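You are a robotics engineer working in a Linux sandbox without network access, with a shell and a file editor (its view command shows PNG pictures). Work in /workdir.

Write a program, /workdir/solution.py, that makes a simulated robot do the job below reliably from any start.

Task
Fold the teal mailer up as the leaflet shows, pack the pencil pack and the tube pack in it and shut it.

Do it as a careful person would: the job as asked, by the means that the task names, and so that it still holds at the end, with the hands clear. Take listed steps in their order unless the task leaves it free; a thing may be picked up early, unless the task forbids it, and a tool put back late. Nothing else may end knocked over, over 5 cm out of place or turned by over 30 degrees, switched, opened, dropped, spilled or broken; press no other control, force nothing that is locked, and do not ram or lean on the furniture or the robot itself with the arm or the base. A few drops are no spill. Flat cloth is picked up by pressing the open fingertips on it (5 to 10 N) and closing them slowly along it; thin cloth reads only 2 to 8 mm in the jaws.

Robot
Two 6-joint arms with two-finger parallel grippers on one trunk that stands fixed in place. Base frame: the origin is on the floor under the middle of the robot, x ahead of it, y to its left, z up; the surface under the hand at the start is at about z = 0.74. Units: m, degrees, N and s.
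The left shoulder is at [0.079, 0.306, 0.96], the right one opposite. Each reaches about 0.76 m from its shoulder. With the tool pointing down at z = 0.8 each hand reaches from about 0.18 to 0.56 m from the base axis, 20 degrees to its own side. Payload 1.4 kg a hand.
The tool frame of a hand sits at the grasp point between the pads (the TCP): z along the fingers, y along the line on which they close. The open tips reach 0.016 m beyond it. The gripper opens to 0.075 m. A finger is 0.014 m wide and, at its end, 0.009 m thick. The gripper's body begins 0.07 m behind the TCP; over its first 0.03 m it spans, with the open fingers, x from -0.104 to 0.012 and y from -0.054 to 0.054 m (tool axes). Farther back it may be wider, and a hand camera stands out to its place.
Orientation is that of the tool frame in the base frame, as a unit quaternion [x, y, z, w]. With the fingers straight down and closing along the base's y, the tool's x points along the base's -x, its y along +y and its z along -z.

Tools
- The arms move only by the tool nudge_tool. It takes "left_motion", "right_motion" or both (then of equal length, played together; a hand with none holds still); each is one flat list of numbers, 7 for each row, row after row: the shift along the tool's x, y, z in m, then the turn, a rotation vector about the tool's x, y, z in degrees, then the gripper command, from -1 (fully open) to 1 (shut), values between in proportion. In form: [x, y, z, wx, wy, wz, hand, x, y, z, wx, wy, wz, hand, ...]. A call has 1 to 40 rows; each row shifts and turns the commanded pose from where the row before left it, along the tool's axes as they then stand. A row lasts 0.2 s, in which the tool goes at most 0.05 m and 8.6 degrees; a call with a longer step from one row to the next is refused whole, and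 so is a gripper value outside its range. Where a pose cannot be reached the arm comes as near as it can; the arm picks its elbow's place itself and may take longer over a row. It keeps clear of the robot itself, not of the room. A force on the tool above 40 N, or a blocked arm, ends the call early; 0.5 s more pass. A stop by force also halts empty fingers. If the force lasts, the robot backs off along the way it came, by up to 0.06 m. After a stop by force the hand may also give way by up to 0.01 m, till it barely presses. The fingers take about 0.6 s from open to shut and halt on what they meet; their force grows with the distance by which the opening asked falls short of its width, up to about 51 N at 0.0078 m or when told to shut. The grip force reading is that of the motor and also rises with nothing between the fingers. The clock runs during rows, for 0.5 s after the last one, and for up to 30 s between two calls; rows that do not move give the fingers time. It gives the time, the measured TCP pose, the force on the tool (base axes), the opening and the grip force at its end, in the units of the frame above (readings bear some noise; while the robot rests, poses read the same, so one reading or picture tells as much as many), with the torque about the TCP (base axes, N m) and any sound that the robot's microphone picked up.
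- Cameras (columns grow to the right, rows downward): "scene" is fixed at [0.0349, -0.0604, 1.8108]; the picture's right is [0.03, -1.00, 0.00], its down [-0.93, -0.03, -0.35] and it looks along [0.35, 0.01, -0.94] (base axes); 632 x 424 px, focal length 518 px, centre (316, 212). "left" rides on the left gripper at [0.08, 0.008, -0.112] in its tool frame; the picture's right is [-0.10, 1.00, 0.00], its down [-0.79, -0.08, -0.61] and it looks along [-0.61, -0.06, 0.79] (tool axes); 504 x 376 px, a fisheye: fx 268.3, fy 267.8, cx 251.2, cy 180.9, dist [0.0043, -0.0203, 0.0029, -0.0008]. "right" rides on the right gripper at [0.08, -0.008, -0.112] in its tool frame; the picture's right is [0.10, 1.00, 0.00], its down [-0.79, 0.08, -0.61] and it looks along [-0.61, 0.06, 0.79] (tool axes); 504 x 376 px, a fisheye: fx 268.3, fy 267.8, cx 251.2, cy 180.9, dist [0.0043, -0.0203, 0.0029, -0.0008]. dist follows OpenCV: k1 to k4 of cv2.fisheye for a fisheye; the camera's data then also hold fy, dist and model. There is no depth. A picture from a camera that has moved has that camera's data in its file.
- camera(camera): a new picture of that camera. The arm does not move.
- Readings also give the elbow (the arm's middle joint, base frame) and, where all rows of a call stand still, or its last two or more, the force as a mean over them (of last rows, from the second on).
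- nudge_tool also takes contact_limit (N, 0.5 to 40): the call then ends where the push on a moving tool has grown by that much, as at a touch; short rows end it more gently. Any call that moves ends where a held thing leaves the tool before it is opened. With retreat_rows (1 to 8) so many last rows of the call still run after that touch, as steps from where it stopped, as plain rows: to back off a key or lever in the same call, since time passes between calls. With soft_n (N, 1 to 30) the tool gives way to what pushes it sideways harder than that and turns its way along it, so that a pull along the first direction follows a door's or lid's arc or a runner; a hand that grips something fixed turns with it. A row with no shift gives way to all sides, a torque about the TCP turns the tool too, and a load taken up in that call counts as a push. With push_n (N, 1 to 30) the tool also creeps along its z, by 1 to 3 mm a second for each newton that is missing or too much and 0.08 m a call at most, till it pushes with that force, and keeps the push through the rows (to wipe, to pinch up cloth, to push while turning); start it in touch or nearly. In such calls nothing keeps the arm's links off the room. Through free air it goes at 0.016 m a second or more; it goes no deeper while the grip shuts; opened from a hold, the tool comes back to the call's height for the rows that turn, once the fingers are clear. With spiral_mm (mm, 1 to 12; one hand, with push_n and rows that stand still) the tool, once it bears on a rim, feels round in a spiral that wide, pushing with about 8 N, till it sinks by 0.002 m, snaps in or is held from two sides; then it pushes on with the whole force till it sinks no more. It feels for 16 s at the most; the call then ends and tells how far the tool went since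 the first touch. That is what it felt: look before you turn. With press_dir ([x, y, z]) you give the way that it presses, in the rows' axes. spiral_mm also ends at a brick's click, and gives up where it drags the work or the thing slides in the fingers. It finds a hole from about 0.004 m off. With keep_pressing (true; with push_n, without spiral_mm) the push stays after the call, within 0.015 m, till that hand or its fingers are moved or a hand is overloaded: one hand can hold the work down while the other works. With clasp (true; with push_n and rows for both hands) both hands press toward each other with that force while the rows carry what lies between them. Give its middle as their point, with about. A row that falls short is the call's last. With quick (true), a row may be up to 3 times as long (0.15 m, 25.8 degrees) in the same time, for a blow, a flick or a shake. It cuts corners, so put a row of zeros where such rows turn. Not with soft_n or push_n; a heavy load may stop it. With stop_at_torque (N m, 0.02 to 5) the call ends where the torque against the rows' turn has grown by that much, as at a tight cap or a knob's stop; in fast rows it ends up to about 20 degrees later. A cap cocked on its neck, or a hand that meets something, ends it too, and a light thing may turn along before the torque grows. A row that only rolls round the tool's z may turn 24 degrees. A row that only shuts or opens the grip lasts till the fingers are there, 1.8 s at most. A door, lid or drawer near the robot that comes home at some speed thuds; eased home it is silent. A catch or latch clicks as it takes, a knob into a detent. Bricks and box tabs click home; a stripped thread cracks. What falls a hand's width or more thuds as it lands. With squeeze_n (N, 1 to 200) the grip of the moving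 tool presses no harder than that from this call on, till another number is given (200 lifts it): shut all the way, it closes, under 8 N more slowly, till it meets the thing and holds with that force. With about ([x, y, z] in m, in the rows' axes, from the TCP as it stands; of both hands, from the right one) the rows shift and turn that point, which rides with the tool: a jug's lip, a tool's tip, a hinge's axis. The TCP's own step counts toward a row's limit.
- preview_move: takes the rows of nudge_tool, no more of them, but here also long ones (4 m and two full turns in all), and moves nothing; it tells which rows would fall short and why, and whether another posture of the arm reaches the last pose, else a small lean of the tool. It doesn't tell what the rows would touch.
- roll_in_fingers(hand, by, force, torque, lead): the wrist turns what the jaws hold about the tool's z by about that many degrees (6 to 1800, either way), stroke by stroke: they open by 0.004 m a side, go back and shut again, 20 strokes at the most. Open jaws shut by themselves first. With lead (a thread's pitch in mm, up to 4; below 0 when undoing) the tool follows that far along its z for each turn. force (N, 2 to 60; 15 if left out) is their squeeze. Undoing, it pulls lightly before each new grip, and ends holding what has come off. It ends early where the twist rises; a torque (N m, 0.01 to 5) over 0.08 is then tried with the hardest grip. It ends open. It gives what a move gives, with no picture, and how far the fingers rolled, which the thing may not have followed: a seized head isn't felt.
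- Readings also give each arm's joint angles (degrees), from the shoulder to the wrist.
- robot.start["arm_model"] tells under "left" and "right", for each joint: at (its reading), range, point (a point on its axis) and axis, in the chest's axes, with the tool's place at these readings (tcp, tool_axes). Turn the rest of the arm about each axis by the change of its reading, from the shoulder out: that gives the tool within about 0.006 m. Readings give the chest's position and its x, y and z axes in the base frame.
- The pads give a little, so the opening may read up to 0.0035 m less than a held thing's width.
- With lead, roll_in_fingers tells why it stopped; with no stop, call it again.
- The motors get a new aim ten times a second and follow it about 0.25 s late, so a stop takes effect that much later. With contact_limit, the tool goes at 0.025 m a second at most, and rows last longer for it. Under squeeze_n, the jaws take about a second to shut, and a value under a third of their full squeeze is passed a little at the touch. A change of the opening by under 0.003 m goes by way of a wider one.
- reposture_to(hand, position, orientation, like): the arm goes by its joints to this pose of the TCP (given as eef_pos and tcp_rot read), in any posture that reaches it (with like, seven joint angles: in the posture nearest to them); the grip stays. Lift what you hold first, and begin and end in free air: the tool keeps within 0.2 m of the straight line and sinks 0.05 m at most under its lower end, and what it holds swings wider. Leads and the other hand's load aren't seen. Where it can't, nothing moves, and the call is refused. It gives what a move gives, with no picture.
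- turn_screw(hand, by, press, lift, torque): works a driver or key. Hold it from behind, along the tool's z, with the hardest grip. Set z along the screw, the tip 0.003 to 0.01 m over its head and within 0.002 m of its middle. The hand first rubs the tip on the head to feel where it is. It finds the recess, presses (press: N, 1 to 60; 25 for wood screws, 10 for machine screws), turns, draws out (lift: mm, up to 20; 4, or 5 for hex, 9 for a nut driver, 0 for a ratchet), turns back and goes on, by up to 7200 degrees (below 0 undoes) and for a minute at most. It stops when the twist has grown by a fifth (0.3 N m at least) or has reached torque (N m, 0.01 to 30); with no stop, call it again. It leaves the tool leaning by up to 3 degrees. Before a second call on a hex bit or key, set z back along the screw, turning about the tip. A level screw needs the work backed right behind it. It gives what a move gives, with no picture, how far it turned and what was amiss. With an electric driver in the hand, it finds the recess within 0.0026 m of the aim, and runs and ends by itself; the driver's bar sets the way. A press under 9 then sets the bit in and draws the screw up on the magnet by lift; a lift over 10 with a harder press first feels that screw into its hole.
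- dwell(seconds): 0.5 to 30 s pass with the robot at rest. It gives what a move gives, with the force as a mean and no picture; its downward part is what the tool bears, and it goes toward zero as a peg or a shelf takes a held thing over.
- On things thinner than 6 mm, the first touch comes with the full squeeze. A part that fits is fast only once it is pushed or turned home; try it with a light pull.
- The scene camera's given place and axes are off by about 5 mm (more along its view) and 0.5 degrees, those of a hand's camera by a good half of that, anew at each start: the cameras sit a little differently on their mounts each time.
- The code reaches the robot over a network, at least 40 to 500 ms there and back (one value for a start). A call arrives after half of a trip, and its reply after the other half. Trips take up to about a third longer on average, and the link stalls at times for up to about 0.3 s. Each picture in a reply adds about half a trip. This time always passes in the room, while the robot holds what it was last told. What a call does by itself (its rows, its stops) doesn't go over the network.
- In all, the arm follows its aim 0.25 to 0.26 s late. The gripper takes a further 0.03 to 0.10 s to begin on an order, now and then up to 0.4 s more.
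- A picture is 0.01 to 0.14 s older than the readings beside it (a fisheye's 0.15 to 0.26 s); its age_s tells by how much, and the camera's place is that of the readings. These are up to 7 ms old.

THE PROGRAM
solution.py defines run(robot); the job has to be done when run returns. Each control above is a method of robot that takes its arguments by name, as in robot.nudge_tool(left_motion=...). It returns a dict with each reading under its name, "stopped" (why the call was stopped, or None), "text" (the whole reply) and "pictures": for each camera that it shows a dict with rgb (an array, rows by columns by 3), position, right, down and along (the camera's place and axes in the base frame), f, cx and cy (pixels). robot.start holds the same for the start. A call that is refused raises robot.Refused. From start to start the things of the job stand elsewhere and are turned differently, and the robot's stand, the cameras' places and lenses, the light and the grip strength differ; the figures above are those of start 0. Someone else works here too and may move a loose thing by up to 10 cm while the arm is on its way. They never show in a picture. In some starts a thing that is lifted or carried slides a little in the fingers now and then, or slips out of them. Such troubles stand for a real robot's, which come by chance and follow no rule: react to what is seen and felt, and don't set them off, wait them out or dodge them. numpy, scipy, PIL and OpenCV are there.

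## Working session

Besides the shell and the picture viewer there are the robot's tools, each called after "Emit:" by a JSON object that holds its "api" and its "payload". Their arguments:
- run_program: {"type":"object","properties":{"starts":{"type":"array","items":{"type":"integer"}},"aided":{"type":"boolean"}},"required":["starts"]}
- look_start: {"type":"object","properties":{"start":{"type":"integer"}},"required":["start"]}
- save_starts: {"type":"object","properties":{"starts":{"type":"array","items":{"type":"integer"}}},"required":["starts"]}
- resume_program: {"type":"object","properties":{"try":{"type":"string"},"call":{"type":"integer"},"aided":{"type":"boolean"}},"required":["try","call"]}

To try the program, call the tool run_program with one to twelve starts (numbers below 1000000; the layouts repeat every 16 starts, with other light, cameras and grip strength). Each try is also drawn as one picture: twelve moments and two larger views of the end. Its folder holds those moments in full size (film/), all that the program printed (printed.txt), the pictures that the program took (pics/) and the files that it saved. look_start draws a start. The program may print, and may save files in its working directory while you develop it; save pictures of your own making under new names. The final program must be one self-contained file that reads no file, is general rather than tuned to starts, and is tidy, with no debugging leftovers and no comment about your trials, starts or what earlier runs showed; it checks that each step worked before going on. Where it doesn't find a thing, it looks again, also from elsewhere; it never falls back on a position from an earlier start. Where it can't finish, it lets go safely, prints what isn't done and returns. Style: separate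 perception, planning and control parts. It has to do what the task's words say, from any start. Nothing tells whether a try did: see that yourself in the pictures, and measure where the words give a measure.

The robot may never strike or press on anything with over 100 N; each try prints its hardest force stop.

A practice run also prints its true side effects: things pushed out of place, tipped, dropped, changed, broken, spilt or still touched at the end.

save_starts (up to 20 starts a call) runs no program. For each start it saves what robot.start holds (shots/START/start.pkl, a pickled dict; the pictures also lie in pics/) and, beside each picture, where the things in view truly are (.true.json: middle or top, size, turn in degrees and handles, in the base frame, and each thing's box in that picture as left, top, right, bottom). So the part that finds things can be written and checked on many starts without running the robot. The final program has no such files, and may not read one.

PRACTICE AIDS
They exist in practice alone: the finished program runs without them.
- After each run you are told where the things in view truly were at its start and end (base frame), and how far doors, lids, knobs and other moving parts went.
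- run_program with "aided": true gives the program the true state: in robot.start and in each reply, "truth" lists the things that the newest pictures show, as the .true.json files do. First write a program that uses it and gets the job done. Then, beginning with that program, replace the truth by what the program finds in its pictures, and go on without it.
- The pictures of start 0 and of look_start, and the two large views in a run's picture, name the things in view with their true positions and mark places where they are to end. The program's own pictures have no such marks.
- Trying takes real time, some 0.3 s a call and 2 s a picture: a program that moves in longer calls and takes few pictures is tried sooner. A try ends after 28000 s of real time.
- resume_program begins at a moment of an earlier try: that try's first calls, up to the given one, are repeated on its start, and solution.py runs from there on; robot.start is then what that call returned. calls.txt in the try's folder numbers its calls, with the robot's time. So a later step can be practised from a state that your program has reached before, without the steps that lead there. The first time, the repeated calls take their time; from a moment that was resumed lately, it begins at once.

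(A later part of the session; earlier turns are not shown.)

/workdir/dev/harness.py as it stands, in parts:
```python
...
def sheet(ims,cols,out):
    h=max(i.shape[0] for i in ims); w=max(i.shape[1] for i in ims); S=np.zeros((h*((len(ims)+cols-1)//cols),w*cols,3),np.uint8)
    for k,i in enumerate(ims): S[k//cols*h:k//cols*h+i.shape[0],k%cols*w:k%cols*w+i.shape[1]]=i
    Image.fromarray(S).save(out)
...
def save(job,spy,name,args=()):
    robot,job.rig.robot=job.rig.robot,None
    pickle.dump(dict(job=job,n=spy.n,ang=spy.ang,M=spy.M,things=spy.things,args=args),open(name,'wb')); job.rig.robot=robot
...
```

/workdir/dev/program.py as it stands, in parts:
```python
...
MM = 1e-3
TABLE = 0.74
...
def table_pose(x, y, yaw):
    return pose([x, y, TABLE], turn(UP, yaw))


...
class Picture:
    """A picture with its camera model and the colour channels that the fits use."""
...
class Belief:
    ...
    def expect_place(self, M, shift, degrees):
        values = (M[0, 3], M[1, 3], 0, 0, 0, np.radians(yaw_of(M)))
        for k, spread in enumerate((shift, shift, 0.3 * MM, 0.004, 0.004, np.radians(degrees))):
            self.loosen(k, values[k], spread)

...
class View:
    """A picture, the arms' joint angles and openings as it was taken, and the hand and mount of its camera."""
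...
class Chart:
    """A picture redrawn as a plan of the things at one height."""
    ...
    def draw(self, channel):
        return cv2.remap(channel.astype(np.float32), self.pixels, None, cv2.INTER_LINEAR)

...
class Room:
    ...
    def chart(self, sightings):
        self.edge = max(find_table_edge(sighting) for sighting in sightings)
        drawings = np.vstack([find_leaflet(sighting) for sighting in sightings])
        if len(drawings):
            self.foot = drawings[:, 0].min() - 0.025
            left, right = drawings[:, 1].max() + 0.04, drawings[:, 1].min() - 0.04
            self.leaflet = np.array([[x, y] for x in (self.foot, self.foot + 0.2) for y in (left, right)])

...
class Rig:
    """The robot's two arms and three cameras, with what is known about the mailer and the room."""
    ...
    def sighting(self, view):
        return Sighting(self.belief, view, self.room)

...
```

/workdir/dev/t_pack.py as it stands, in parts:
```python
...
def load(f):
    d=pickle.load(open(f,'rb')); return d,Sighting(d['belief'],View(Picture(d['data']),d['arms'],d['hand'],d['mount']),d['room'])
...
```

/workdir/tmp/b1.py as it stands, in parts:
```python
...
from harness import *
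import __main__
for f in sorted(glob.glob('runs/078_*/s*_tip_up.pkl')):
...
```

```bash
cd /workdir; ls shots | sort -n | tr '\n' ' '; python - <<'E'
import json,glob
for s in range(16):
    f=glob.glob(f'shots/{s}/pics/*scene.true.json') or glob.glob(f'shots/{s}/*scene*.true.json')
    if not f: print(s,'none'); continue
    t=json.load(open(f[0]))
    if s==0: print(json.dumps(t)[:2500])
    things=t if isinstance(t,list) else t.get('things',t)
    print(s,[(x['name'],[round(v,3) for v in x.get('middle',x.get('centre',[0]))], x.get('turn',x.get('yaw'))) for x in things if 'leaf' in x['name'] or 'pack' in x['name']])
E
cat dev/harness.py | head -150
```

```text
0 1 2 3 4 5 6 7 8 9 10 11 12 13 14 15 16 17 18 19 20 21 22 23 24 25 26 27 28 29 30 31 {"time_s": 0.0, "things": [{"name": "teal mailer", "centre": [0.343, -0.154, 0.741], "size": [0.176, 0.103, 0.003], "yaw": -101.0, "tilt": 0, "foot_top_z": [0.74, 0.743], "box": [319, 229, 410, 294]}, {"name": "pencil pack", "centre": [0.491, 0.234, 0.748], "size": [0.1, 0.04, 0.017], "yaw": 89.0, "tilt": 0, "foot_top_z": [0.74, 0.757], "box": [167, 180, 215, 201]}, {"name": "teal mailer inside", "top": [0.347, -0.155, 0.743], "size": [0.132, 0.076], "yaw": -101.0}, {"name": "tube pack", "centre": [0.56, -0.453, 0.748], "size": [0.072, 0.038, 0.017], "yaw": -72.0, "tilt": 0, "foot_top_z": [0.74, 0.757], "box": [478, 160, 516, 185]}, {"name": "teal mailer right inner wall", "centre": [0.307, -0.332, 0.741], "handles": [[0.303, -0.352, 0.741]], "moves": "turns", "axis": [-0.98, 0.2, 0.0], "pivot": [0.313, -0.304, 0.741], "now": -0.0, "shut_open": [90.0, 0.0], "box": [433, 256, 466, 305]}, {"name": "teal mailer right wall top", "centre": [0.313, -0.301, 0.741], "moves": "turns", "axis": [-0.98, 0.2, 0.0], "pivot": [0.314, -0.298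, 0.741], "now": -0.0, "shut_open": [90.0, 0.0], "box": [430, 255, 440, 300]}, {"name": "teal mailer right outer wall", "centre": [0.32, -0.269, 0.741], "moves": "turns", "axis": [-0.98, 0.2, 0.0], "pivot": [0.326, -0.241, 0.741], "now": -0.0, "shut_open": [90.0, 0.0], "box": [402, 248, 437, 301]}, {"name": "teal mailer right front ear", "centre": [0.244, -0.244, 0.741], "handles": [[0.245, -0.261, 0.741]], "moves": "turns", "axis": [-0.98, 0.2, 0.0], "pivot": [0.247, -0.221, 0.741], "now": -0.0, "shut_open": [90.0, 0.0], "box": [396, 295, 422, 322]}, {"name": "teal mailer right back ear", "centre": [0.399, -0.275, 0.741], "handles": [[0.392, -0.291, 0.741]], "moves": "turns", "axis": [-0.98, 0.2, 0.0], "pivot": [0.406, -0.253, 0.741], "now": 0.0, "shut_open": [90.0, 0.0], "box": [409, 224, 433, 251]}, {"name": "teal mailer left inner wall", "centre": [0.379, 0.024, 0.741], "handles": [[0.383, 0.044, 0.741]], "moves": "turns", "axis": [0.98, -0.2, 0.0], "pivot": [0.373, -0.004, 0.741], "now": -0.0, "shut_open": [90.0, 0.0], "box": [265, 220, 301, 267]}, {"name": "teal mailer right lid wing", "centre": [0.48, -0.282, 0.741], "handles": [[0.486, -0.303, 0.741]], "moves": "turns", "axis": [-0.98, 0.2, 0.0], "pivot": [0.482, -0.261, 0.741], "now": 0.0, "shut_open": [90.0, 0.0], "box": [410, 184, 437, 221]}]}
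0 [('pencil pack', [0.491, 0.234, 0.748], 89.0), ('tube pack', [0.56, -0.453, 0.748], -72.0)]
1 [('pencil pack', [0.622, 0.324, 0.748], 5.0), ('tube pack', [0.609, -0.161, 0.748], 160.0)]
2 [('pencil pack', [0.414, 0.299, 0.748], 69.0), ('tube pack', [0.459, -0.219, 0.748], 69.0)]
3 [('pencil pack', [0.392, 0.351, 0.748], 69.0), ('tube pack', [0.495, -0.21, 0.748], 126.0)]
4 [('pencil pack', [0.551, 0.3, 0.748], 153.0), ('tube pack', [0.566, -0.289, 0.748], 9.0)]
5 [('pencil pack', [0.375, 0.171, 0.748], 87.0), ('tube pack', [0.605, -0.475, 0.748], 69.0)]
6 [('pencil pack', [0.596, 0.212, 0.748], -102.0), ('tube pack', [0.58, -0.294, 0.748], -120.0)]
7 [('pencil pack', [0.396, 0.304, 0.748], 31.0), ('tube pack', [0.466, -0.244, 0.748], 23.0)]
8 [('pencil pack', [0.283, 0.226, 0.748], -61.0), ('tube pack', [0.562, -0.282, 0.748], -2.0)]
9 [('pencil pack', [0.546, 0.373, 0.748], 124.0), ('tube pack', [0.508, -0.16, 0.748], -11.0)]
10 [('pencil pack', [0.55, 0.419, 0.748], 118.0), ('tube pack', [0.585, -0.052, 0.748], -85.0)]
11 [('pencil pack', [0.562, 0.269, 0.748], -137.0), ('tube pack', [0.618, -0.369, 0.748], 166.0)]
12 [('pencil pack', [0.457, 0.299, 0.748], 68.0), ('tube pack', [0.619, -0.341, 0.748], -15.0)]
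13 [('pencil pack', [0.485, 0.175, 0.748], -83.0), ('tube pack', [0.61, -0.422, 0.748], -37.0)]
14 [('pencil pack', [0.339, 0.201, 0.748], -173.0), ('tube pack', [0.526, -0.356, 0.748], 163.0)]
15 [('pencil pack', [0.243, 0.261, 0.748], 123.0), ('tube pack', [0.362, -0.258, 0.748], 140.0)]
"""dev harness: logs truth against belief, saves views and states"""
import os
for v in ('OMP_NUM_THREADS','OPENBLAS_NUM_THREADS'): os.environ[v]='1'
import sys,pickle,copyreg,time,traceback,inspect,os
sys.path.insert(0,'/workdir/dev')
import program as pg
from program import *
from PIL import Image
cv2.setNumThreads(1)
NAMES={'front wall':'front','back wall':'back','lid':'lid','tuck flap':'tuck'}
for a,t in (('right','+'),('left','-')):
    NAMES.update({f'{a} front ear':'front ear'+t,f'{a} back ear':'back ear'+t,f'{a} lid wing':'wing'+t,f'{a} outer wall':'outer'+t,f'{a} wall top':'top'+t,f'{a} inner wall':'inner'+t})
SHORT=lambda k:k.replace('front ear','fe').replace('back ear','be').replace('outer','out').replace('inner','in')
def get_pack(n): return next(p for p in PACKS if p.name==n)
copyreg.pickle(Pack,lambda p:(get_pack,(p.name,)))
f0=lambda v:'['+' '.join('%.0f'%x for x in v)+']'
def overlay(s,x,o=None,match=None,scale=1.25,text=''):
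    if o is None: o,_=s.outline(x); match=np.ones(len(o.pixels))
    im=s.picture.rgb.copy(); edge=cv2.Canny(s.clear.astype(np.uint8)*255,50,100)>0; im[edge]=(90,90,255)
    im=cv2.resize(im,None,fx=scale,fy=scale,interpolation=cv2.INTER_CUBIC)
    for p,m,c in zip(o.pixels,match,o.crease):
        cv2.circle(im,tuple(int(round(a)) for a in (p+.5)*scale-.5),1,((255,255,0) if not c else (255,255,255)) if m>.4 else (255,0,0),-1)
    cv2.putText(im,text,(4,14),0,.5,(255,255,0)); return im
def sheet(ims,cols,out):
    h=max(i.shape[0] for i in ims); w=max(i.shape[1] for i in ims); S=np.zeros((h*((len(ims)+cols-1)//cols),w*cols,3),np.uint8)
    for k,i in enumerate(ims): S[k//cols*h:k//cols*h+i.shape[0],k%cols*w:k%cols*w+i.shape[1]]=i
    Image.fromarray(S).save(out)
class Stop(BaseException): pass
SKIP={'need','_call','move_together','call','_take','go','view','look','learn','attempt','run','<lambda>','<listcomp>','<genexpr>','hooked'}
def where():
    f=sys._getframe(1); out=[]
    while f:
        if f.f_code.co_filename.endswith(('program.py','solution.py')) and f.f_code.co_name not in SKIP and f.f_code.co_qualname!='Rig.move': out.append((f.f_code.co_name,f.f_lineno-f.f_code.co_firstlineno))
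        f=f.f_back
    return '<'.join('%s:%d'%o if k==0 else o[0] for k,o in enumerate(out[:2]))
class Spy:
    def __init__(s,r):
        s.r=r; s.start=r.start; s.n=0; s.ang={}; s.shown={}; s.M=None; s.tilt=0; s.things={}; s.last=r.start; s.Refused=r.Refused; s.rig=None
        s.file=open('log.txt','w',buffering=1); s.note(r.start); s.pics={}; s.pending=None; s.wall={}
    def say(s,*a): print(*a,file=s.file)
    def note(s,res):
        s.fresh=set()
        for t in res.get('truth',[]):
            n=t['name'].replace('teal mailer ',''); s.things[n]=t
            if n in NAMES: s.ang[NAMES[n]]=t['now']; s.fresh.add(NAMES[n])
            if n=='teal mailer': s.M=table_pose(*t['centre'][:2],t['yaw']); s.tilt=t['tilt']
        if 'left_eef_pos' in res: s.last=res
    def packs(s):
        out=''
        for p in PACKS:
            t=s.things.get(p.name)
            if t and s.M is not None:
                c=np.array(t['centre']); l=apply(inverse(s.M),c)
                out+=' %s%s'%(p.name[:3],f0([*l*1e3,wrap(t['yaw']-yaw_of(s.M),180),t.get('tilt',0)])+'in' if np.hypot(*l[:2])<.09 else f0([*c*1e3,t['yaw'],t.get('tilt',0)]))
        return out
    def state(s,full=False):
        if s.M is None: return ''
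        ang=' '.join('%s=%.0f%s'%(SHORT(k),v,'' if k in s.fresh else '*') for k,v in sorted(s.ang.items()) if (abs(v)>1.5 if full else abs(v-s.shown.get(k,0))>1.5))
        s.shown.update({k:v for k,v in s.ang.items() if abs(v-s.shown.get(k,0))>1.5})
        pk=s.packs(); new=full or pk!=s.shown.get('pk'); s.shown['pk']=pk
        return f0([*s.M[:2,3]*1e3,yaw_of(s.M)])+('' if not s.tilt else 'tilt%d'%s.tilt)+' '+ang+(pk if new else '')
    def __getattr__(s,k):
        def call(**kw):
            w0=time.time()
            try: res=getattr(s.r,k)(**kw)
            except s.r.Refused as e: s.n+=1; s.say(s.n,where(),'REFUSED',e); raise
            s.n+=1; s.note(res); s.wall[k]=s.wall.get(k,0)+time.time()-w0
            extra={a:b for a,b in res.items() if b and not a.startswith(('left_','right_','chest','left joints','right joints')) and a not in('taken','time','text','pictures','truth') and not a.startswith(('stops so','head pan'))}
            if k=='camera': s.pics[kw['camera']]=(s.n,res['pictures'][kw['camera']])
            else: s.pending=(s.n,where(),[h for h in HANDS if h+'_motion' in kw],extra)
            return {a:b for a,b in res.items() if a!='truth'}
        return call
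def hook(cls,name):
    def deco(fn):
        orig=getattr(cls,name)
        def hooked(*a,**k): return fn(orig,*a,**k)
        setattr(cls,name,hooked)
    return deco
@hook(Fit,'__init__')
def _(orig,f,s,x,P,o,m): orig(f,s,x,P,o,m); f.outline,f.match=o,m
def install(cfg,spy):
    @hook(Rig,'_take')
    def _(orig,rig,reply):
        want={h:a.way for h,a in rig.arms.items()}
        try: return orig(rig,reply)
        finally:
            n,w,hands,extra=spy.pending; M=rig.M; out=[]
            for h,a in rig.arms.items():
                if h in hands or np.linalg.norm(want[h].force)>3:
                    p=want[h].point; now=apply(inverse(M)@a.pose,p); wish=apply(inverse(M)@want[h].T,p)
                    out.append('|%s%s e%s r%s F%s w%.1f g%.0f'%(h[0].upper(),f0(now*1e3),f0((now-wish)*1e3),f0(np.degrees(M[:3,:3].T@log_rot(a.pose[:3,:3]@want[h].T[:3,:3].T))),f0(M[:3,:3].T@a.force),a.width*1e3,reply[h+'_gripper_force']))
            spy.say(n,w,'t%.0f/%.0f'%(reply['time'],time.time()-cfg['t0']),spy.state(),*out,extra or '')
    @hook(Rig,'view')
    def _(orig,rig,camera):
        v=orig(rig,camera); v.n,data=spy.pics[camera]; v.camera=camera
        os.makedirs('views',exist_ok=True)
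        pickle.dump(dict(data=data,arms=v.arms,hand=v.hand,mount=v.mount,belief=rig.belief,room=rig.room,ang=dict(spy.ang),fresh=spy.fresh,M=spy.M,tilt=spy.tilt,things=dict(spy.things),where=where()),open('views/%03d.pkl'%v.n,'wb'))
        return v
    orig_track=pg.track
    def track(belief,view,*a):
        t0=time.process_time(); fit=orig_track(belief,view,*a); dt=time.process_time()-t0
        b=copy.deepcopy(belief); b.x,b.P=fit.x,fit.P; err=''
        if spy.M is not None:
            D=inverse(spy.M)@b.place()
            err='dM'+f0([*D[:2,3]*1e3,yaw_of(D)])+' '+' '.join('%s %.0f/%.0f'%(SHORT(k),b.angle(k),v) for k,v in sorted(spy.ang.items()) if abs(b.angle(k)-v)>4 and (k in spy.fresh))
        spy.say('  ',view.n,'LOOK',view.camera,where(),'good' if fit.good else 'sound' if fit.sound else 'BAD','n%.0f s%.2f a%.2f'%(fit.support,fit.share,fit.agreement),'loc'+f0(fit.x[40:43]*1e3),err,fit.amiss or '','%.1fs'%dt)
        Image.fromarray(overlay(fit.sighting,fit.x,fit.outline,fit.match,1.25 if view.hand else 1,'%d %s'%(view.n,where()))).save('views/%03d.jpg'%view.n,quality=88)
        return fit
    pg.track=track
    @hook(Rig,'choose')
    def _(orig,rig,hand,*g):
        merits=[]; f=Sighting.fit
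        def fit(s,r): x=f(s,r); merits.append(x); return x
        Sighting.fit=fit
        try: k=orig(rig,hand,*g); return k
        finally:
            Sighting.fit=f; best=max(merits,key=lambda x:x.merit); D=inverse(spy.M)@rig.M
            spy.say('  ',spy.n,'CHOOSE',hand,where(),[round(x.merit) for x in merits],'n%.0f s%.2f a%.2f'%(best.support,best.share,best.agreement),'dM'+f0([*D[:2,3]*1e3,yaw_of(D)]))
            Image.fromarray(overlay(best.sighting,best.x,best.outline,best.match,1.25,'%d %s'%(spy.n,where()))).save('views/%03d.jpg'%spy.n,quality=88)
    orig_find=pg.find_pack
    def find_pack(sighting,pack,*a,**k):
        t0=time.process_time(); P,q=orig_find(sighting,pack,*a,**k); t=spy.things.get(pack.name)
        spy.say('  ',spy.n,'PACK',pack.name,sighting.hand,where(),'q%.2f'%q,f0([*P[:3,3]*1e3,yaw_of(P)]),'err'+f0([*(P[:2,3]-t['centre'][:2])*1e3,wrap(yaw_of(P)-t['yaw'],180)]) if t else '','%.1fs'%(time.process_time()-t0))
        return P,q
    pg.find_pack=find_pack
    @hook(Room,'chart')
    def _(orig,room,s): orig(room,s); spy.say('   ROOM edge %.3f foot %.3f'%(room.edge,room.foot),room.leaflet[:2,1].round(2))
    @hook(Porter,'plan')
    def _(orig,porter,M,goals):
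        t0=time.process_time(); hop,goal=orig(porter,M,goals); d=lambda h:h and (h.name,h.hand,h.sense,h.along,h.pitch)
        spy.say('   HOP pinch',d(hop.pinch),'hold',d(hop.handle),hop.standing,hop.angle,'to',f0([*hop.path[-1][:2,3]*1e3,yaw_of(hop.path[-1])]),'goal',f0([*goal[:2,3]*1e3,yaw_of(goal)]),'margin %.0f'%hop.margin,'%.1fs'%(time.process_time()-t0))
        return hop,goal
    @hook(Setback,'__init__')
    def _(orig,e,*a):
        orig(e,*a); e.where=where()
    @hook(Job,'attempt')
    def _(orig,job,name,step):
        save(job,spy,'step%d.pkl'%job.done); line='STEP %d %s call %d t%.0f wall %.0f'%(job.done,name,spy.n,spy.last['time'],time.time()-cfg['t0'])
        spy.say(line,spy.state(True)); cfg['trail'].append('%d@%d'%(job.done,spy.n))
        if job.done>=cfg.get('until',99): raise Stop()
        def watched():
            try: return step()
            except Exception as e:
                if not isinstance(e,Setback): e.where=traceback.format_exc()[-700:]
                spy.say('SETBACK',e.where,e); print('call',spy.n,e.where,spy.state(True)); cfg['setbacks']=cfg.get('setbacks',0)-1
                if cfg['setbacks']<0: print('SETBACK',e); raise Stop()
                raise
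        return orig(job,name,watched)
    for cls,names in ((Flaps,'pinch tip_up clamp hop crease_front crease_back'),(Sides,'hold_front hold_wall pin turn_ears stand_back_wall roll_wall press_ridge'),(Packs,'take'),(Lid,'stand turn_wing lower press_down square')):
        for name in names.split():
```

```bash
cd /workdir; grep ROOM runs/086_start*/log.txt | awk 'NR%2==0' | cut -c1-100; cat runs/087_start1013/pics/313_right.json; ls runs/087_start1013/pics | head -8; python - <<'E'
from PIL import Image
a=Image.open('runs/087_start1013/pics/308_scene.png').convert('RGB')
a.resize((1264,848),Image.BICUBIC).save('tmp/m.png')
E
```

```text
runs/086_start52/log.txt:   ROOM edge 0.256 foot 0.701 [ 0.29 -0.16]
runs/086_start66/log.txt:   ROOM edge 0.208 foot 0.605 [ 0.19 -0.26]
runs/086_start71/log.txt:   ROOM edge 0.164 foot 0.589 [ 0.33 -0.13]
runs/086_start78/log.txt:   ROOM edge 0.248 foot 0.665 [ 0.1  -0.35]
runs/086_start79/log.txt:   ROOM edge 0.172 foot 0.605 [ 0.16 -0.29]
runs/086_start80/log.txt:   ROOM edge 0.252 foot 0.677 [ 0.22 -0.24]
runs/086_start81/log.txt:   ROOM edge 0.300 foot 0.729 [ 0.24 -0.21]
runs/086_start83/log.txt:   ROOM edge 0.248 foot 0.657 [ 0.15 -0.29]
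runs/086_start85/log.txt:   ROOM edge 0.304 foot 0.709 [-0.01 -0.45]
runs/086_start86/log.txt:   ROOM edge 0.256 foot 0.673 [ 0.27 -0.18]
runs/086_start88/log.txt:   ROOM edge 0.200 foot 0.637 [ 0.08 -0.38]
runs/086_start90/log.txt:   ROOM edge 0.248 foot 0.657 [ 0.3  -0.15]
{"position": [0.552, -0.5105, 0.8718], "right": [-0.7478, 0.6277, -0.2164], "down": [0.0042, 0.3305, 0.9438], "along": [0.664, 0.7048, -0.2498], "f": 268.3, "cx": 251.2, "cy": 180.9, "fy": 267.8, "dist": [0.0043, -0.0203, 0.0029, -0.0008], "model": "fisheye", "age_s": 0.182}000_left.json
000_left.png
000_right.json
000_right.png
000_scene.json
000_scene.png
002_scene.json
002_scene.png
```

View /workdir/tmp/m.png

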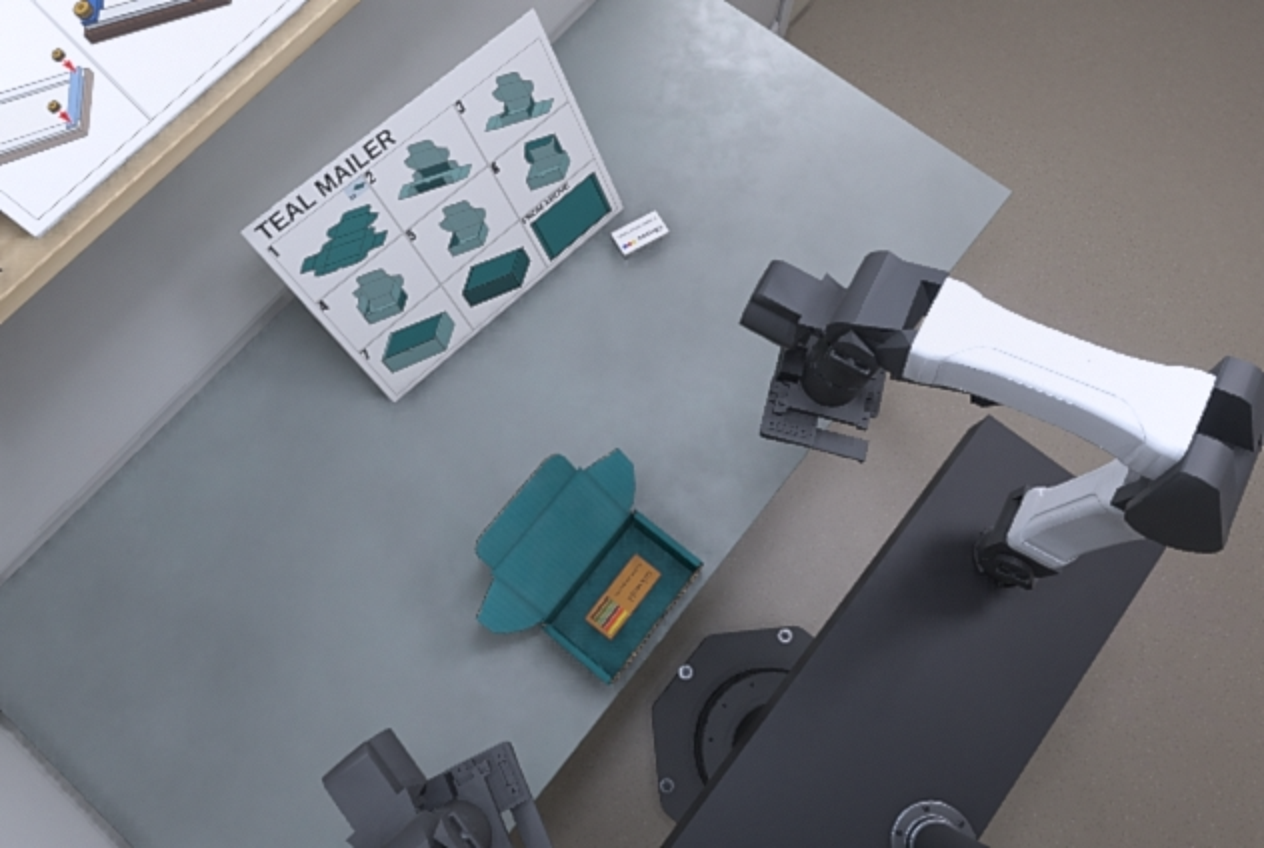

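```bash
cd /workdir; sed -n 150,230p dev/harness.py; cat dev/t_find.py | head -60; cat dev/build.py; cat dev/mk.sh
```

```text
        for name in names.split():
            def wrapper(orig,obj,*a,name=name,**k):
                save(cfg['job'],spy,'s%03d_%s.pkl'%(spy.n,name),[x for x in a if not callable(x)]); return orig(obj,*a,**k)
            if hasattr(cls,name): hook(cls,name)(wrapper)
def save(job,spy,name,args=()):
    robot,job.rig.robot=job.rig.robot,None
    pickle.dump(dict(job=job,n=spy.n,ang=spy.ang,M=spy.M,things=spy.things,args=args),open(name,'wb')); job.rig.robot=robot
def run(robot,**cfg):
    spy=Spy(robot); spy.say(time.ctime()); cfg['t0']=time.time(); cfg['trail']=[]; install(cfg,spy)
    try:
        if cfg.get('resume'):
            d=pickle.load(open('/workdir/runs/'+cfg['resume'],'rb')); job=d['job']; job.rig.robot=spy; spy.n=d['n']
            spy.ang={**d['ang'],**spy.ang}; spy.things={**d['things'],**spy.things}; spy.M=d['M'] if spy.M is None else spy.M
            if 'left_eef_pos' in robot.start:
                for a in job.rig.arms.values(): a.take(robot.start)
            else: spy.last=dict(time=0)
        else: job=Job(spy)
        cfg['job']=job; job.spy_args=d.get('args') if cfg.get('resume') else None
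        cfg.get('main',Job.run)(job)
    except Stop: pass
    except Exception:
        tb=traceback.format_exc(); spy.say(tb); print(tb[-900:])
    spy.say('END',spy.state(True)); print('END',' '.join(cfg['trail']),'n',spy.n,'t%.0f wall%.0f'%(spy.last['time'],time.time()-cfg['t0']),spy.state(True))
    spy.say('wall',{k:round(v) for k,v in spy.wall.items()},'cpu %.0f'%time.process_time(),'rss',__import__('resource').getrusage(0).ru_maxrss//1000)
import sys,pickle,json,time; sys.path.insert(0,'/workdir/dev')
from viz import *
from b1_finding import *
for k in map(int,sys.argv[1:]):
    s=pickle.load(open(f'/workdir/shots/{k}/start.pkl','rb')); T={t['name']:t for t in json.load(open(f'/workdir/shots/{k}/pics/000_scene.true.json'))['things']}
    b=Belief(); V=View(Picture(s['pictures']['scene']),arms_of(s)); t0=time.time()
    M,q=locate_mailer(Sighting(b,V)); t1=time.time(); b.expect_place(M,.01,4); f=track(b,V,(),np.random.default_rng(0)); b.x,b.P=f.x,f.P; t2=time.time()
    room=Room(); room.chart([Sighting(b,V)]); t=T['teal mailer']; M=b.place(); S=Sighting(b,V,room.leaflet)
    out='%d q%.2f e[%.0f %.0f %.1f] sh%.2f ag%.2f foot %.2f y %s edge %.2f'%(k,q,*(M[:2,3]-t['centre'][:2])*1e3,wrap(yaw_of(M)-t['yaw']),f.share,f.agreement,room.foot,room.leaflet[:2,1].round(2),room.edge)
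    for p in PACKS:
        X,q=find_pack(S,p,TABLE); t=T.get(p.name)
        out+=' | %s q%.2f'%(p.name[:3],q)+(' e[%.0f %.0f %.0f]'%(*(X[:2,3]-t['centre'][:2])*1e3,wrap(yaw_of(X)-t['yaw'],180)) if t else ' hidden')
    print(out,'t %.1f %.1f %.1f'%(t1-t0,t2-t1,time.time()-t2),flush=True)
import re,sys
parts=['a_geometry','b_perception','b1_finding','b2_planning','b3_strokes','b4_plans','c_control','d_skills','e_job']
out=''
for p in parts:
    t=re.sub(r'^from \w+ import \*\n','',open(f'/workdir/src/{p}.py').read(),flags=re.M).strip('\n')
    out+=t+'\n\n\n'
out=out.rstrip('\n')+'\n'
for f in sys.argv[1:] or ['/workdir/dev/program.py']: open(f,'w').write(out)
print(len(out.splitlines()),'lines')
#!/bin/bash
# usage: mk.sh "until=2, setbacks=0"
cd /workdir; python dev/build.py
cat > solution.py <<E2
import sys; sys.path.insert(0,'/workdir/dev')
import harness
def run(robot): harness.run(robot, $1)
E2
cd dev; python -c "import harness"
```

```bash
cd /workdir; cat src/b2_planning.py
```

```text
from b1_finding import *
# ======================================================================================
# Planning
# ======================================================================================

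OPEN = 0.075
FINGER = 8 * MM
STIFFNESS = np.array([80, 80, 80, 10, 10, 10.0])
STICTION = np.radians([0.28, 0.88, 0.53, 0.52, 0.42, 0.45])
SAG = np.radians([0, 0, -0.22, 0.08, -0.05, 0])


class Setback(Exception):
    """A step did not go as planned."""


class Slip(Setback):
    """A held thing left the jaws."""


class Way:
    """A true tool pose, the jaws' opening, and the force and torque to exert at a point of the tool."""

    def __init__(self, T, opening=None, force=(0, 0, 0), point=(0, 0, TIP), torque=(0, 0, 0)):
        self.T, self.opening = T, opening
        self.force, self.point, self.torque = (np.array(v, float) for v in (force, point, torque))

    def toward(self, other, t):
        def mix(a, b):
            return a * (1 - t) + b * t

        point = mix(self.point, other.point)
        R = between(self.T, other.T, t)[:3, :3]
        p = mix(apply(self.T, point), apply(other.T, point)) - R @ point
        return Way(pose(p, R), mix(self.opening, other.opening), mix(self.force, other.force), point,
                   mix(self.torque, other.torque))

    def wrench(self):
        return np.concatenate([self.force, np.cross(self.T[:3, :3] @ self.point, self.force) + self.torque])


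def listed(ways):
    """One way, a list of ways, or named lists of ways, as one list."""
    return sum(ways.values(), []) if isinstance(ways, dict) else ways if isinstance(ways, list) else [ways]


BALLS = np.array([[0, 0, 9], [92, 0, -123], [-50, 0, -90], [-44, 0, -166], [0, 55, -35], [0, -55, -35]]) * MM


def trunk_gap(T):
    """How far a hand keeps from the robot's own trunk and shoulders."""
    P = apply(T, BALLS)
    radii = np.array([0.025, 0.025, 0.07, 0.08, 0.025, 0.025])
    gaps = np.hypot(np.maximum(P[:, 0] - 0.153, 0), np.maximum(P[:, 2] - 0.86, 0)) - radii
    return min(gaps.min(), (np.hypot(P[:2, 0] - 0.06, abs(P[:2, 1]) - 0.3) - [0.13, 0.08]).min())


def hand_gap(A, B):
    """How far two hands keep from each other."""
    radii = np.array([0.025, 0.025, 0.07, 0.07])
    return (np.linalg.norm(apply(A, BALLS[:4])[:, None] - apply(B, BALLS[:4]), axis=2) - radii[:, None] - radii).min()


def give(kinematics, q, wrench):
    """How far the soft joints must be led on to exert a wrench, but no farther than the arm takes for being blocked."""
    J = kinematics.jacobian(q)
    lead = J.T @ wrench / STIFFNESS
    shift, angle = np.linalg.norm((J @ lead).reshape(2, 3), axis=1)
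    return lead / max(1, shift / 0.11, np.degrees(angle) / 21)


def comfort(hand, way, M=np.eye(4)):
    """The least margin of a way given in the frame M, in degrees to a joint's limit or millimetres to the trunk."""
    kinematics, T = KINEMATICS[hand], M @ way.T
    q = kinematics.solve(T)
    margin = -90.0 if q is None else min(kinematics.slack(q), trunk_gap(T) / MM)
    if margin > 0 and np.linalg.norm(way.force) > 4:
        q = q + give(kinematics, q, (way.wrench().reshape(2, 3) @ M[:3, :3].T).ravel())
        margin = min(margin, kinematics.slack(q + [0, 0, 0.2, 0, 0, 0]), trunk_gap(kinematics.forward(q)) / MM)
    return margin


def least_comfort(hand, ways, M=np.eye(4)):
    least = np.inf
    for way in ways:
        least = min(least, comfort(hand, way, M))
        if least < 0:
            break
    return least


def cuboid(xs, ys, zs):
    return np.array([[x, y, z] for x in xs for y in ys for z in zs]) * MM


FINGER_SOLIDS = [cuboid((-7, 7), (0, 8), (-12, 16)), gripper_solids(0)[0] - [0, 0, 3 * MM]]
HAND_SOLIDS = [cuboid((-104, 12), (-54, 54), (-70, -100)), cuboid((-85, 0), (-40, 40), (-100, -200)),
               cuboid((0, 85), (-10, 10), (-105, -122)), cuboid((72, 114), (-24, 24), (-98, -145))]
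FINGER_FACES, HAND_FACES = ([ConvexHull(solid).equations for solid in solids]
                            for solids in (FINGER_SOLIDS, HAND_SOLIDS))


def thing_gap(T, opening, points):
    """How far a hand keeps from these points."""
    local = (points - T[:3, 3]) @ T[:3, :3]
    local = np.vstack([local[np.linalg.norm(local + [0, 0, 0.08], axis=1) < 0.22], [0, 0, 0.1]])
    folded = np.column_stack([local[:, 0], abs(local[:, 1]) - opening / 2, local[:, 2]])
    return min((X @ faces[:, :3].T + faces[:, 3]).max(1).min()
               for X, solids in ((folded, FINGER_FACES), (local, HAND_FACES)) for faces in solids)


def room_gap(T, opening, points):
    """How far a hand keeps from the table and from these points."""
    finger = np.vstack(FINGER_SOLIDS) + [0, opening / 2, 0]
    corners = np.vstack(HAND_SOLIDS + [finger, finger * [1, -1, 1]])
    return min(thing_gap(T, opening, points), apply(T, corners)[:, 2].min() - TABLE)


def raised(hand, T, lift):
    """A reachable pose this much above T, leaning toward the shoulder as far as it must."""
    p = T[:3, 3] + UP * lift
    home = unit((KINEMATICS[hand].shoulder - p) * [1, 1, 0])
    tilt = np.cross(T[:3, 2], -UP)
    upright = exp_rot(unit(tilt) * np.arccos(np.clip(-T[2, 2], -1, 1))) @ T[:3, :3]
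    easy = pose(p, turn(np.cross(UP, home), 35) @ upright)
    options = [between(pose(p, T[:3, :3]), easy, t) for t in np.linspace(0, 1, 7)]
    return next((S for S in options if comfort(hand, Way(S)) > 8), None)


def drawn_in(hand, T, lift):
    """T raised, and drawn toward the shoulder or away from it as far as the arm needs."""
    home = unit((KINEMATICS[hand].shoulder - T[:3, 3]) * [1, 1, 0])
    options = [shifted(T, UP * lift + home * inward) for inward in (0, 0.02, -0.02, 0.04)]
    return max(options, key=lambda S: min(comfort(hand, Way(S)), 15))


def line(A, B):
    count = steps(A, B, 0.025, 8)
    return [between(A, B, (k + 1) / count) for k in range(count)]


def swing(hand, A, B):
    """Poses from A to B that turn each joint evenly and do not dip."""
    kinematics = KINEMATICS[hand]
    a, b = kinematics.solve(A), kinematics.solve(B)
    count = max(steps(A, B, 0.04, 8), int(np.degrees(abs(b - a).max()) / 8) + 1)
    poses = []
    for t in np.arange(1, count + 1) / count:
        T = kinematics.forward(a + (b - a) * t)
        high = shifted(T, UP * max(A[2, 3] * (1 - t) + B[2, 3] * t - T[2, 3], 0))
        poses.append(high if kinematics.margin(high) > 3 else T)
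    return poses


def route(hand, start, goal, points, other):
    """Ways through free air from start to goal, clear of the points and of the other hand's pose."""
    if KINEMATICS[hand].margin(goal.T) < 0:
        raise Setback(f"the {hand} hand cannot reach {np.round(goal.T[:3, 3], 3)}")

    def gap(T, opening):
        return min(room_gap(T, opening, points), hand_gap(T, other) + 0.02, trunk_gap(T) + 0.02)

    ends = [(way.T[:3, 3], gap(way.T, way.opening)) for way in (start, goal)]
    cramped = min(KINEMATICS[hand].margin(start.T) - 1, 0)

    def spare(way):
        wanted = min(0.03, *(g + 0.3 * np.linalg.norm(way.T[:3, 3] - p) for p, g in ends))
        return min(gap(way.T, way.opening) - wanted, KINEMATICS[hand].margin(way.T) - cramped)

    opening, best = max(start.opening, goal.opening), (-np.inf, None)
    for height in np.arange(0.74, 1.07, 0.04):
        A, B = (raised(hand, way.T, max(height - way.T[2, 3], 0)) if height > way.T[2, 3] else way.T
                for way in (start, goal))
        if A is None or B is None:
            continue
        ways = [Way(T, start.opening) for T in line(start.T, A)] + [Way(T, opening) for T in swing(hand, A, B)]
        ways += [Way(T, goal.opening) for T in line(B, goal.T)]
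        slack = min(map(spare, ways))
        if slack > best[0]:
            best = (slack, ways)
        if slack > -2 * MM:
            break
    if best[0] < -0.03:
        raise Setback(f"the {hand} hand finds no free way to {np.round(goal.T[:3, 3], 3)}")
    return best[1][:-1] + [goal]
```

```bash
cd /workdir; python dev/build.py; cat > dev/t_leaf.py <<'E'
import sys,pickle,json,time; sys.path.insert(0,'/workdir/dev')
from harness import *
class R0:
    def __init__(s,st): s.start=st
def setup(k):
    s=pickle.load(open(f'/workdir/shots/{k}/start.pkl','rb')); T={t['name']:t for t in json.load(open(f'/workdir/shots/{k}/pics/000_scene.true.json'))['things']}
    rig=Rig(R0(s)); t=T['teal mailer']; rig.belief.expect_place(table_pose(*t['centre'][:2],t['yaw']),.002,1)
    V=View(Picture(s['pictures']['scene']),{h:(a.q,a.width) for h,a in rig.arms.items()})
    return rig,V,T
if __name__=='__main__':
    ims=[]
    for k in map(int,sys.argv[1:]):
        rig,V,T=setup(k); S=rig.sighting(V); rig.room.chart([S]); room=rig.room
        c=Chart(S,TABLE,2*MM,(0.72,0),(0.16,0.5)); im=c.draw(V.picture.rgb).clip(0,255).astype(np.uint8).copy()
        hull=cv2.convexHull(((room.leaflet-c.origin)/c.step)[:,::-1].astype(np.int32)); cv2.polylines(im,[hull],True,(255,0,0),1)
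        im=np.ascontiguousarray(im[::-1,::-1]); cv2.putText(im,str(k),(4,14),0,.5,(255,255,0)); ims.append(im)
    sheet(ims,3,'tmp/m.png')
E
python dev/t_leaf.py $(seq 0 17)
```

```text
2698 lines
```

View /workdir/tmp/m.png

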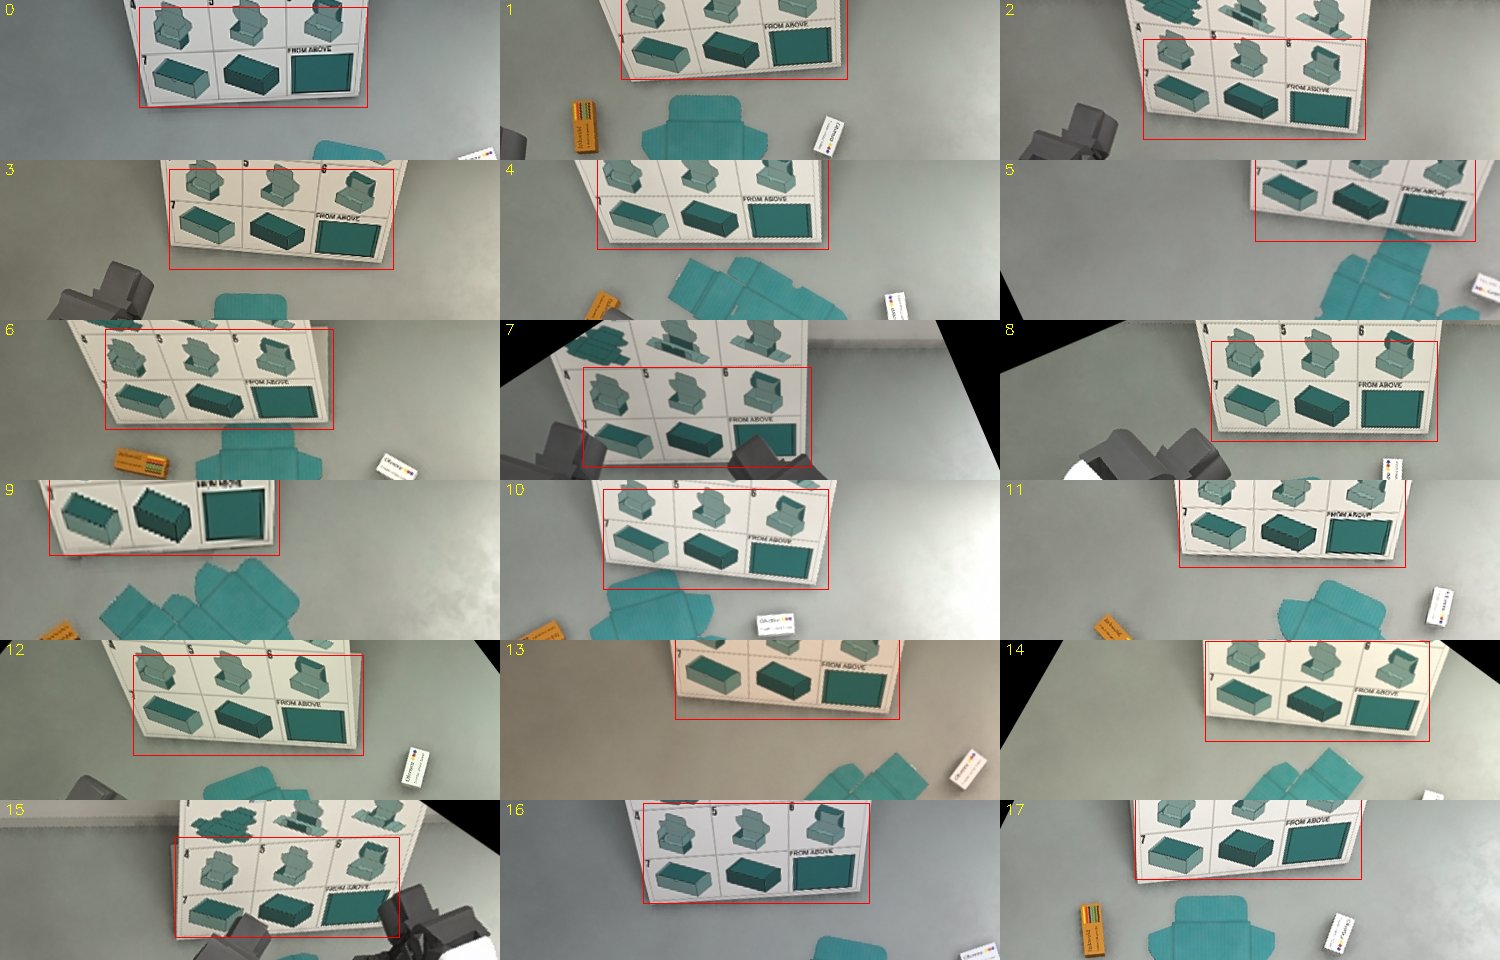

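```bash
cd /workdir; cat dev/ed.py; grep -n "\.table\b\|\.seen\b\|\.leaflet\|\.foot" src/*.py | cut -c1-170
```

```text
def sub(p,*pairs):
    p='/workdir/'+p; s=open(p).read()
    for a,b in zip(pairs[::2],pairs[1::2]):
        assert s.count(a)==1,(p,a,s.count(a)); s=s.replace(a,b)
    open(p,'w').write(s)
def cut(p,a,b,new):
    p='/workdir/'+p; s=open(p).read(); assert s.count(a)==1,(a,s.count(a)); i=s.index(a); j=s.index(b,i+1) if b else len(s)
    open(p,'w').write(s[:i]+new+s[j:])
src/b1_finding.py:13:        self.seen = self.draw(sighting.free & sighting.table) > 0.99
src/b1_finding.py:33:    votes = (np.where(chart.draw(sighting.picture.teal) > TEAL, 1, -1) * chart.seen).astype(np.float32)
src/b1_finding.py:72:    mailer = fill(chart.seen.shape, chart.mailer(belief.place(), belief.x[Belief.ANGLES]))
src/b1_finding.py:73:    rest = (chart.draw(sighting.picture.teal) > 0.22) & chart.seen & (cv2.dilate(mailer, np.ones((9, 9))) == 0)
src/b1_finding.py:86:    usable = chart.seen & (cv2.dilate(chart.draw(sighting.picture.teal), np.ones((3, 3))) < 0.2)
src/b1_finding.py:121:    ground = chart.seen & ((chart.draw(chart.picture.teal) < TEAL) | (chart.height > TABLE + pack.size[2] + CARD / 2))
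src/b1_finding.py:126:    layers = np.dstack([look, chart.seen.astype(np.float32)])
src/b1_finding.py:155:    chart.seen &= chart.points[..., 0] > room.edge - 0.015
src/b1_finding.py:157:        chart.seen &= np.linalg.norm(chart.points[..., :2] - spot[:2], axis=2) > 0.03
src/b1_finding.py:171:        self.edge, self.foot, self.leaflet = 0.0, 0.9, np.zeros((0, 2))
src/b1_finding.py:178:            self.foot = drawings[:, 0].min() - 0.025
src/b1_finding.py:180:            self.leaflet = np.array([[x, y] for x in (self.foot, self.foot + 0.2) for y in (left, right)])
src/b1_finding.py:183:        ys = np.arange(self.leaflet[1, 1], self.leaflet[0, 1] + 0.02, 0.02) if len(self.leaflet) else []
src/b1_finding.py:184:        points = [[self.foot + 0.8 * up, y, TABLE + up] for up in np.arange(0, 0.25, 0.02) for y in ys]
src/b1_finding.py:195:        return np.vstack([self.leaflet_points()] + packs)
src/b4_plans.py:12:            return min(max(wish, room.edge + support), room.foot - clearance)
src/b4_plans.py:32:        beyond = (shape @ S[0, :3] - 0.8 * shape[:, 2]).max() + S[0, 3] - room.foot + 0.012
src/b4_plans.py:70:            support = min(tips.min() - self.room.edge, self.room.foot - 0.02 - tips.max()) / MM
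src/b4_plans.py:141:        leaflet = self.room.leaflet_points()
src/b_perception.py:294:        self.free, leaflet = robot_mask(self.picture, camera, arms, self.hand), room.leaflet
src/b_perception.py:303:        self.table = cv2.resize(table.astype(np.uint8), self.clear.shape[::-1], interpolation=cv2.INTER_NEAREST) > 0
src/b_perception.py:387:        differ = (drawn & ~teal | teal & ~drawn & self.table) & self.clear
src/d_skills.py:340:        rig.go(hand, lookout(hand, np.clip(P[:3, 3], (0.28, -0.46, 0), (min(rig.room.foot - 0.07, 0.6), 0.46, 1))),
src/e_job.py:82:        rig.room.leaflet = np.zeros((0, 2))
src/e_job.py:210:                points = np.vstack([rig.belief.points(), room.leaflet_points()])
```

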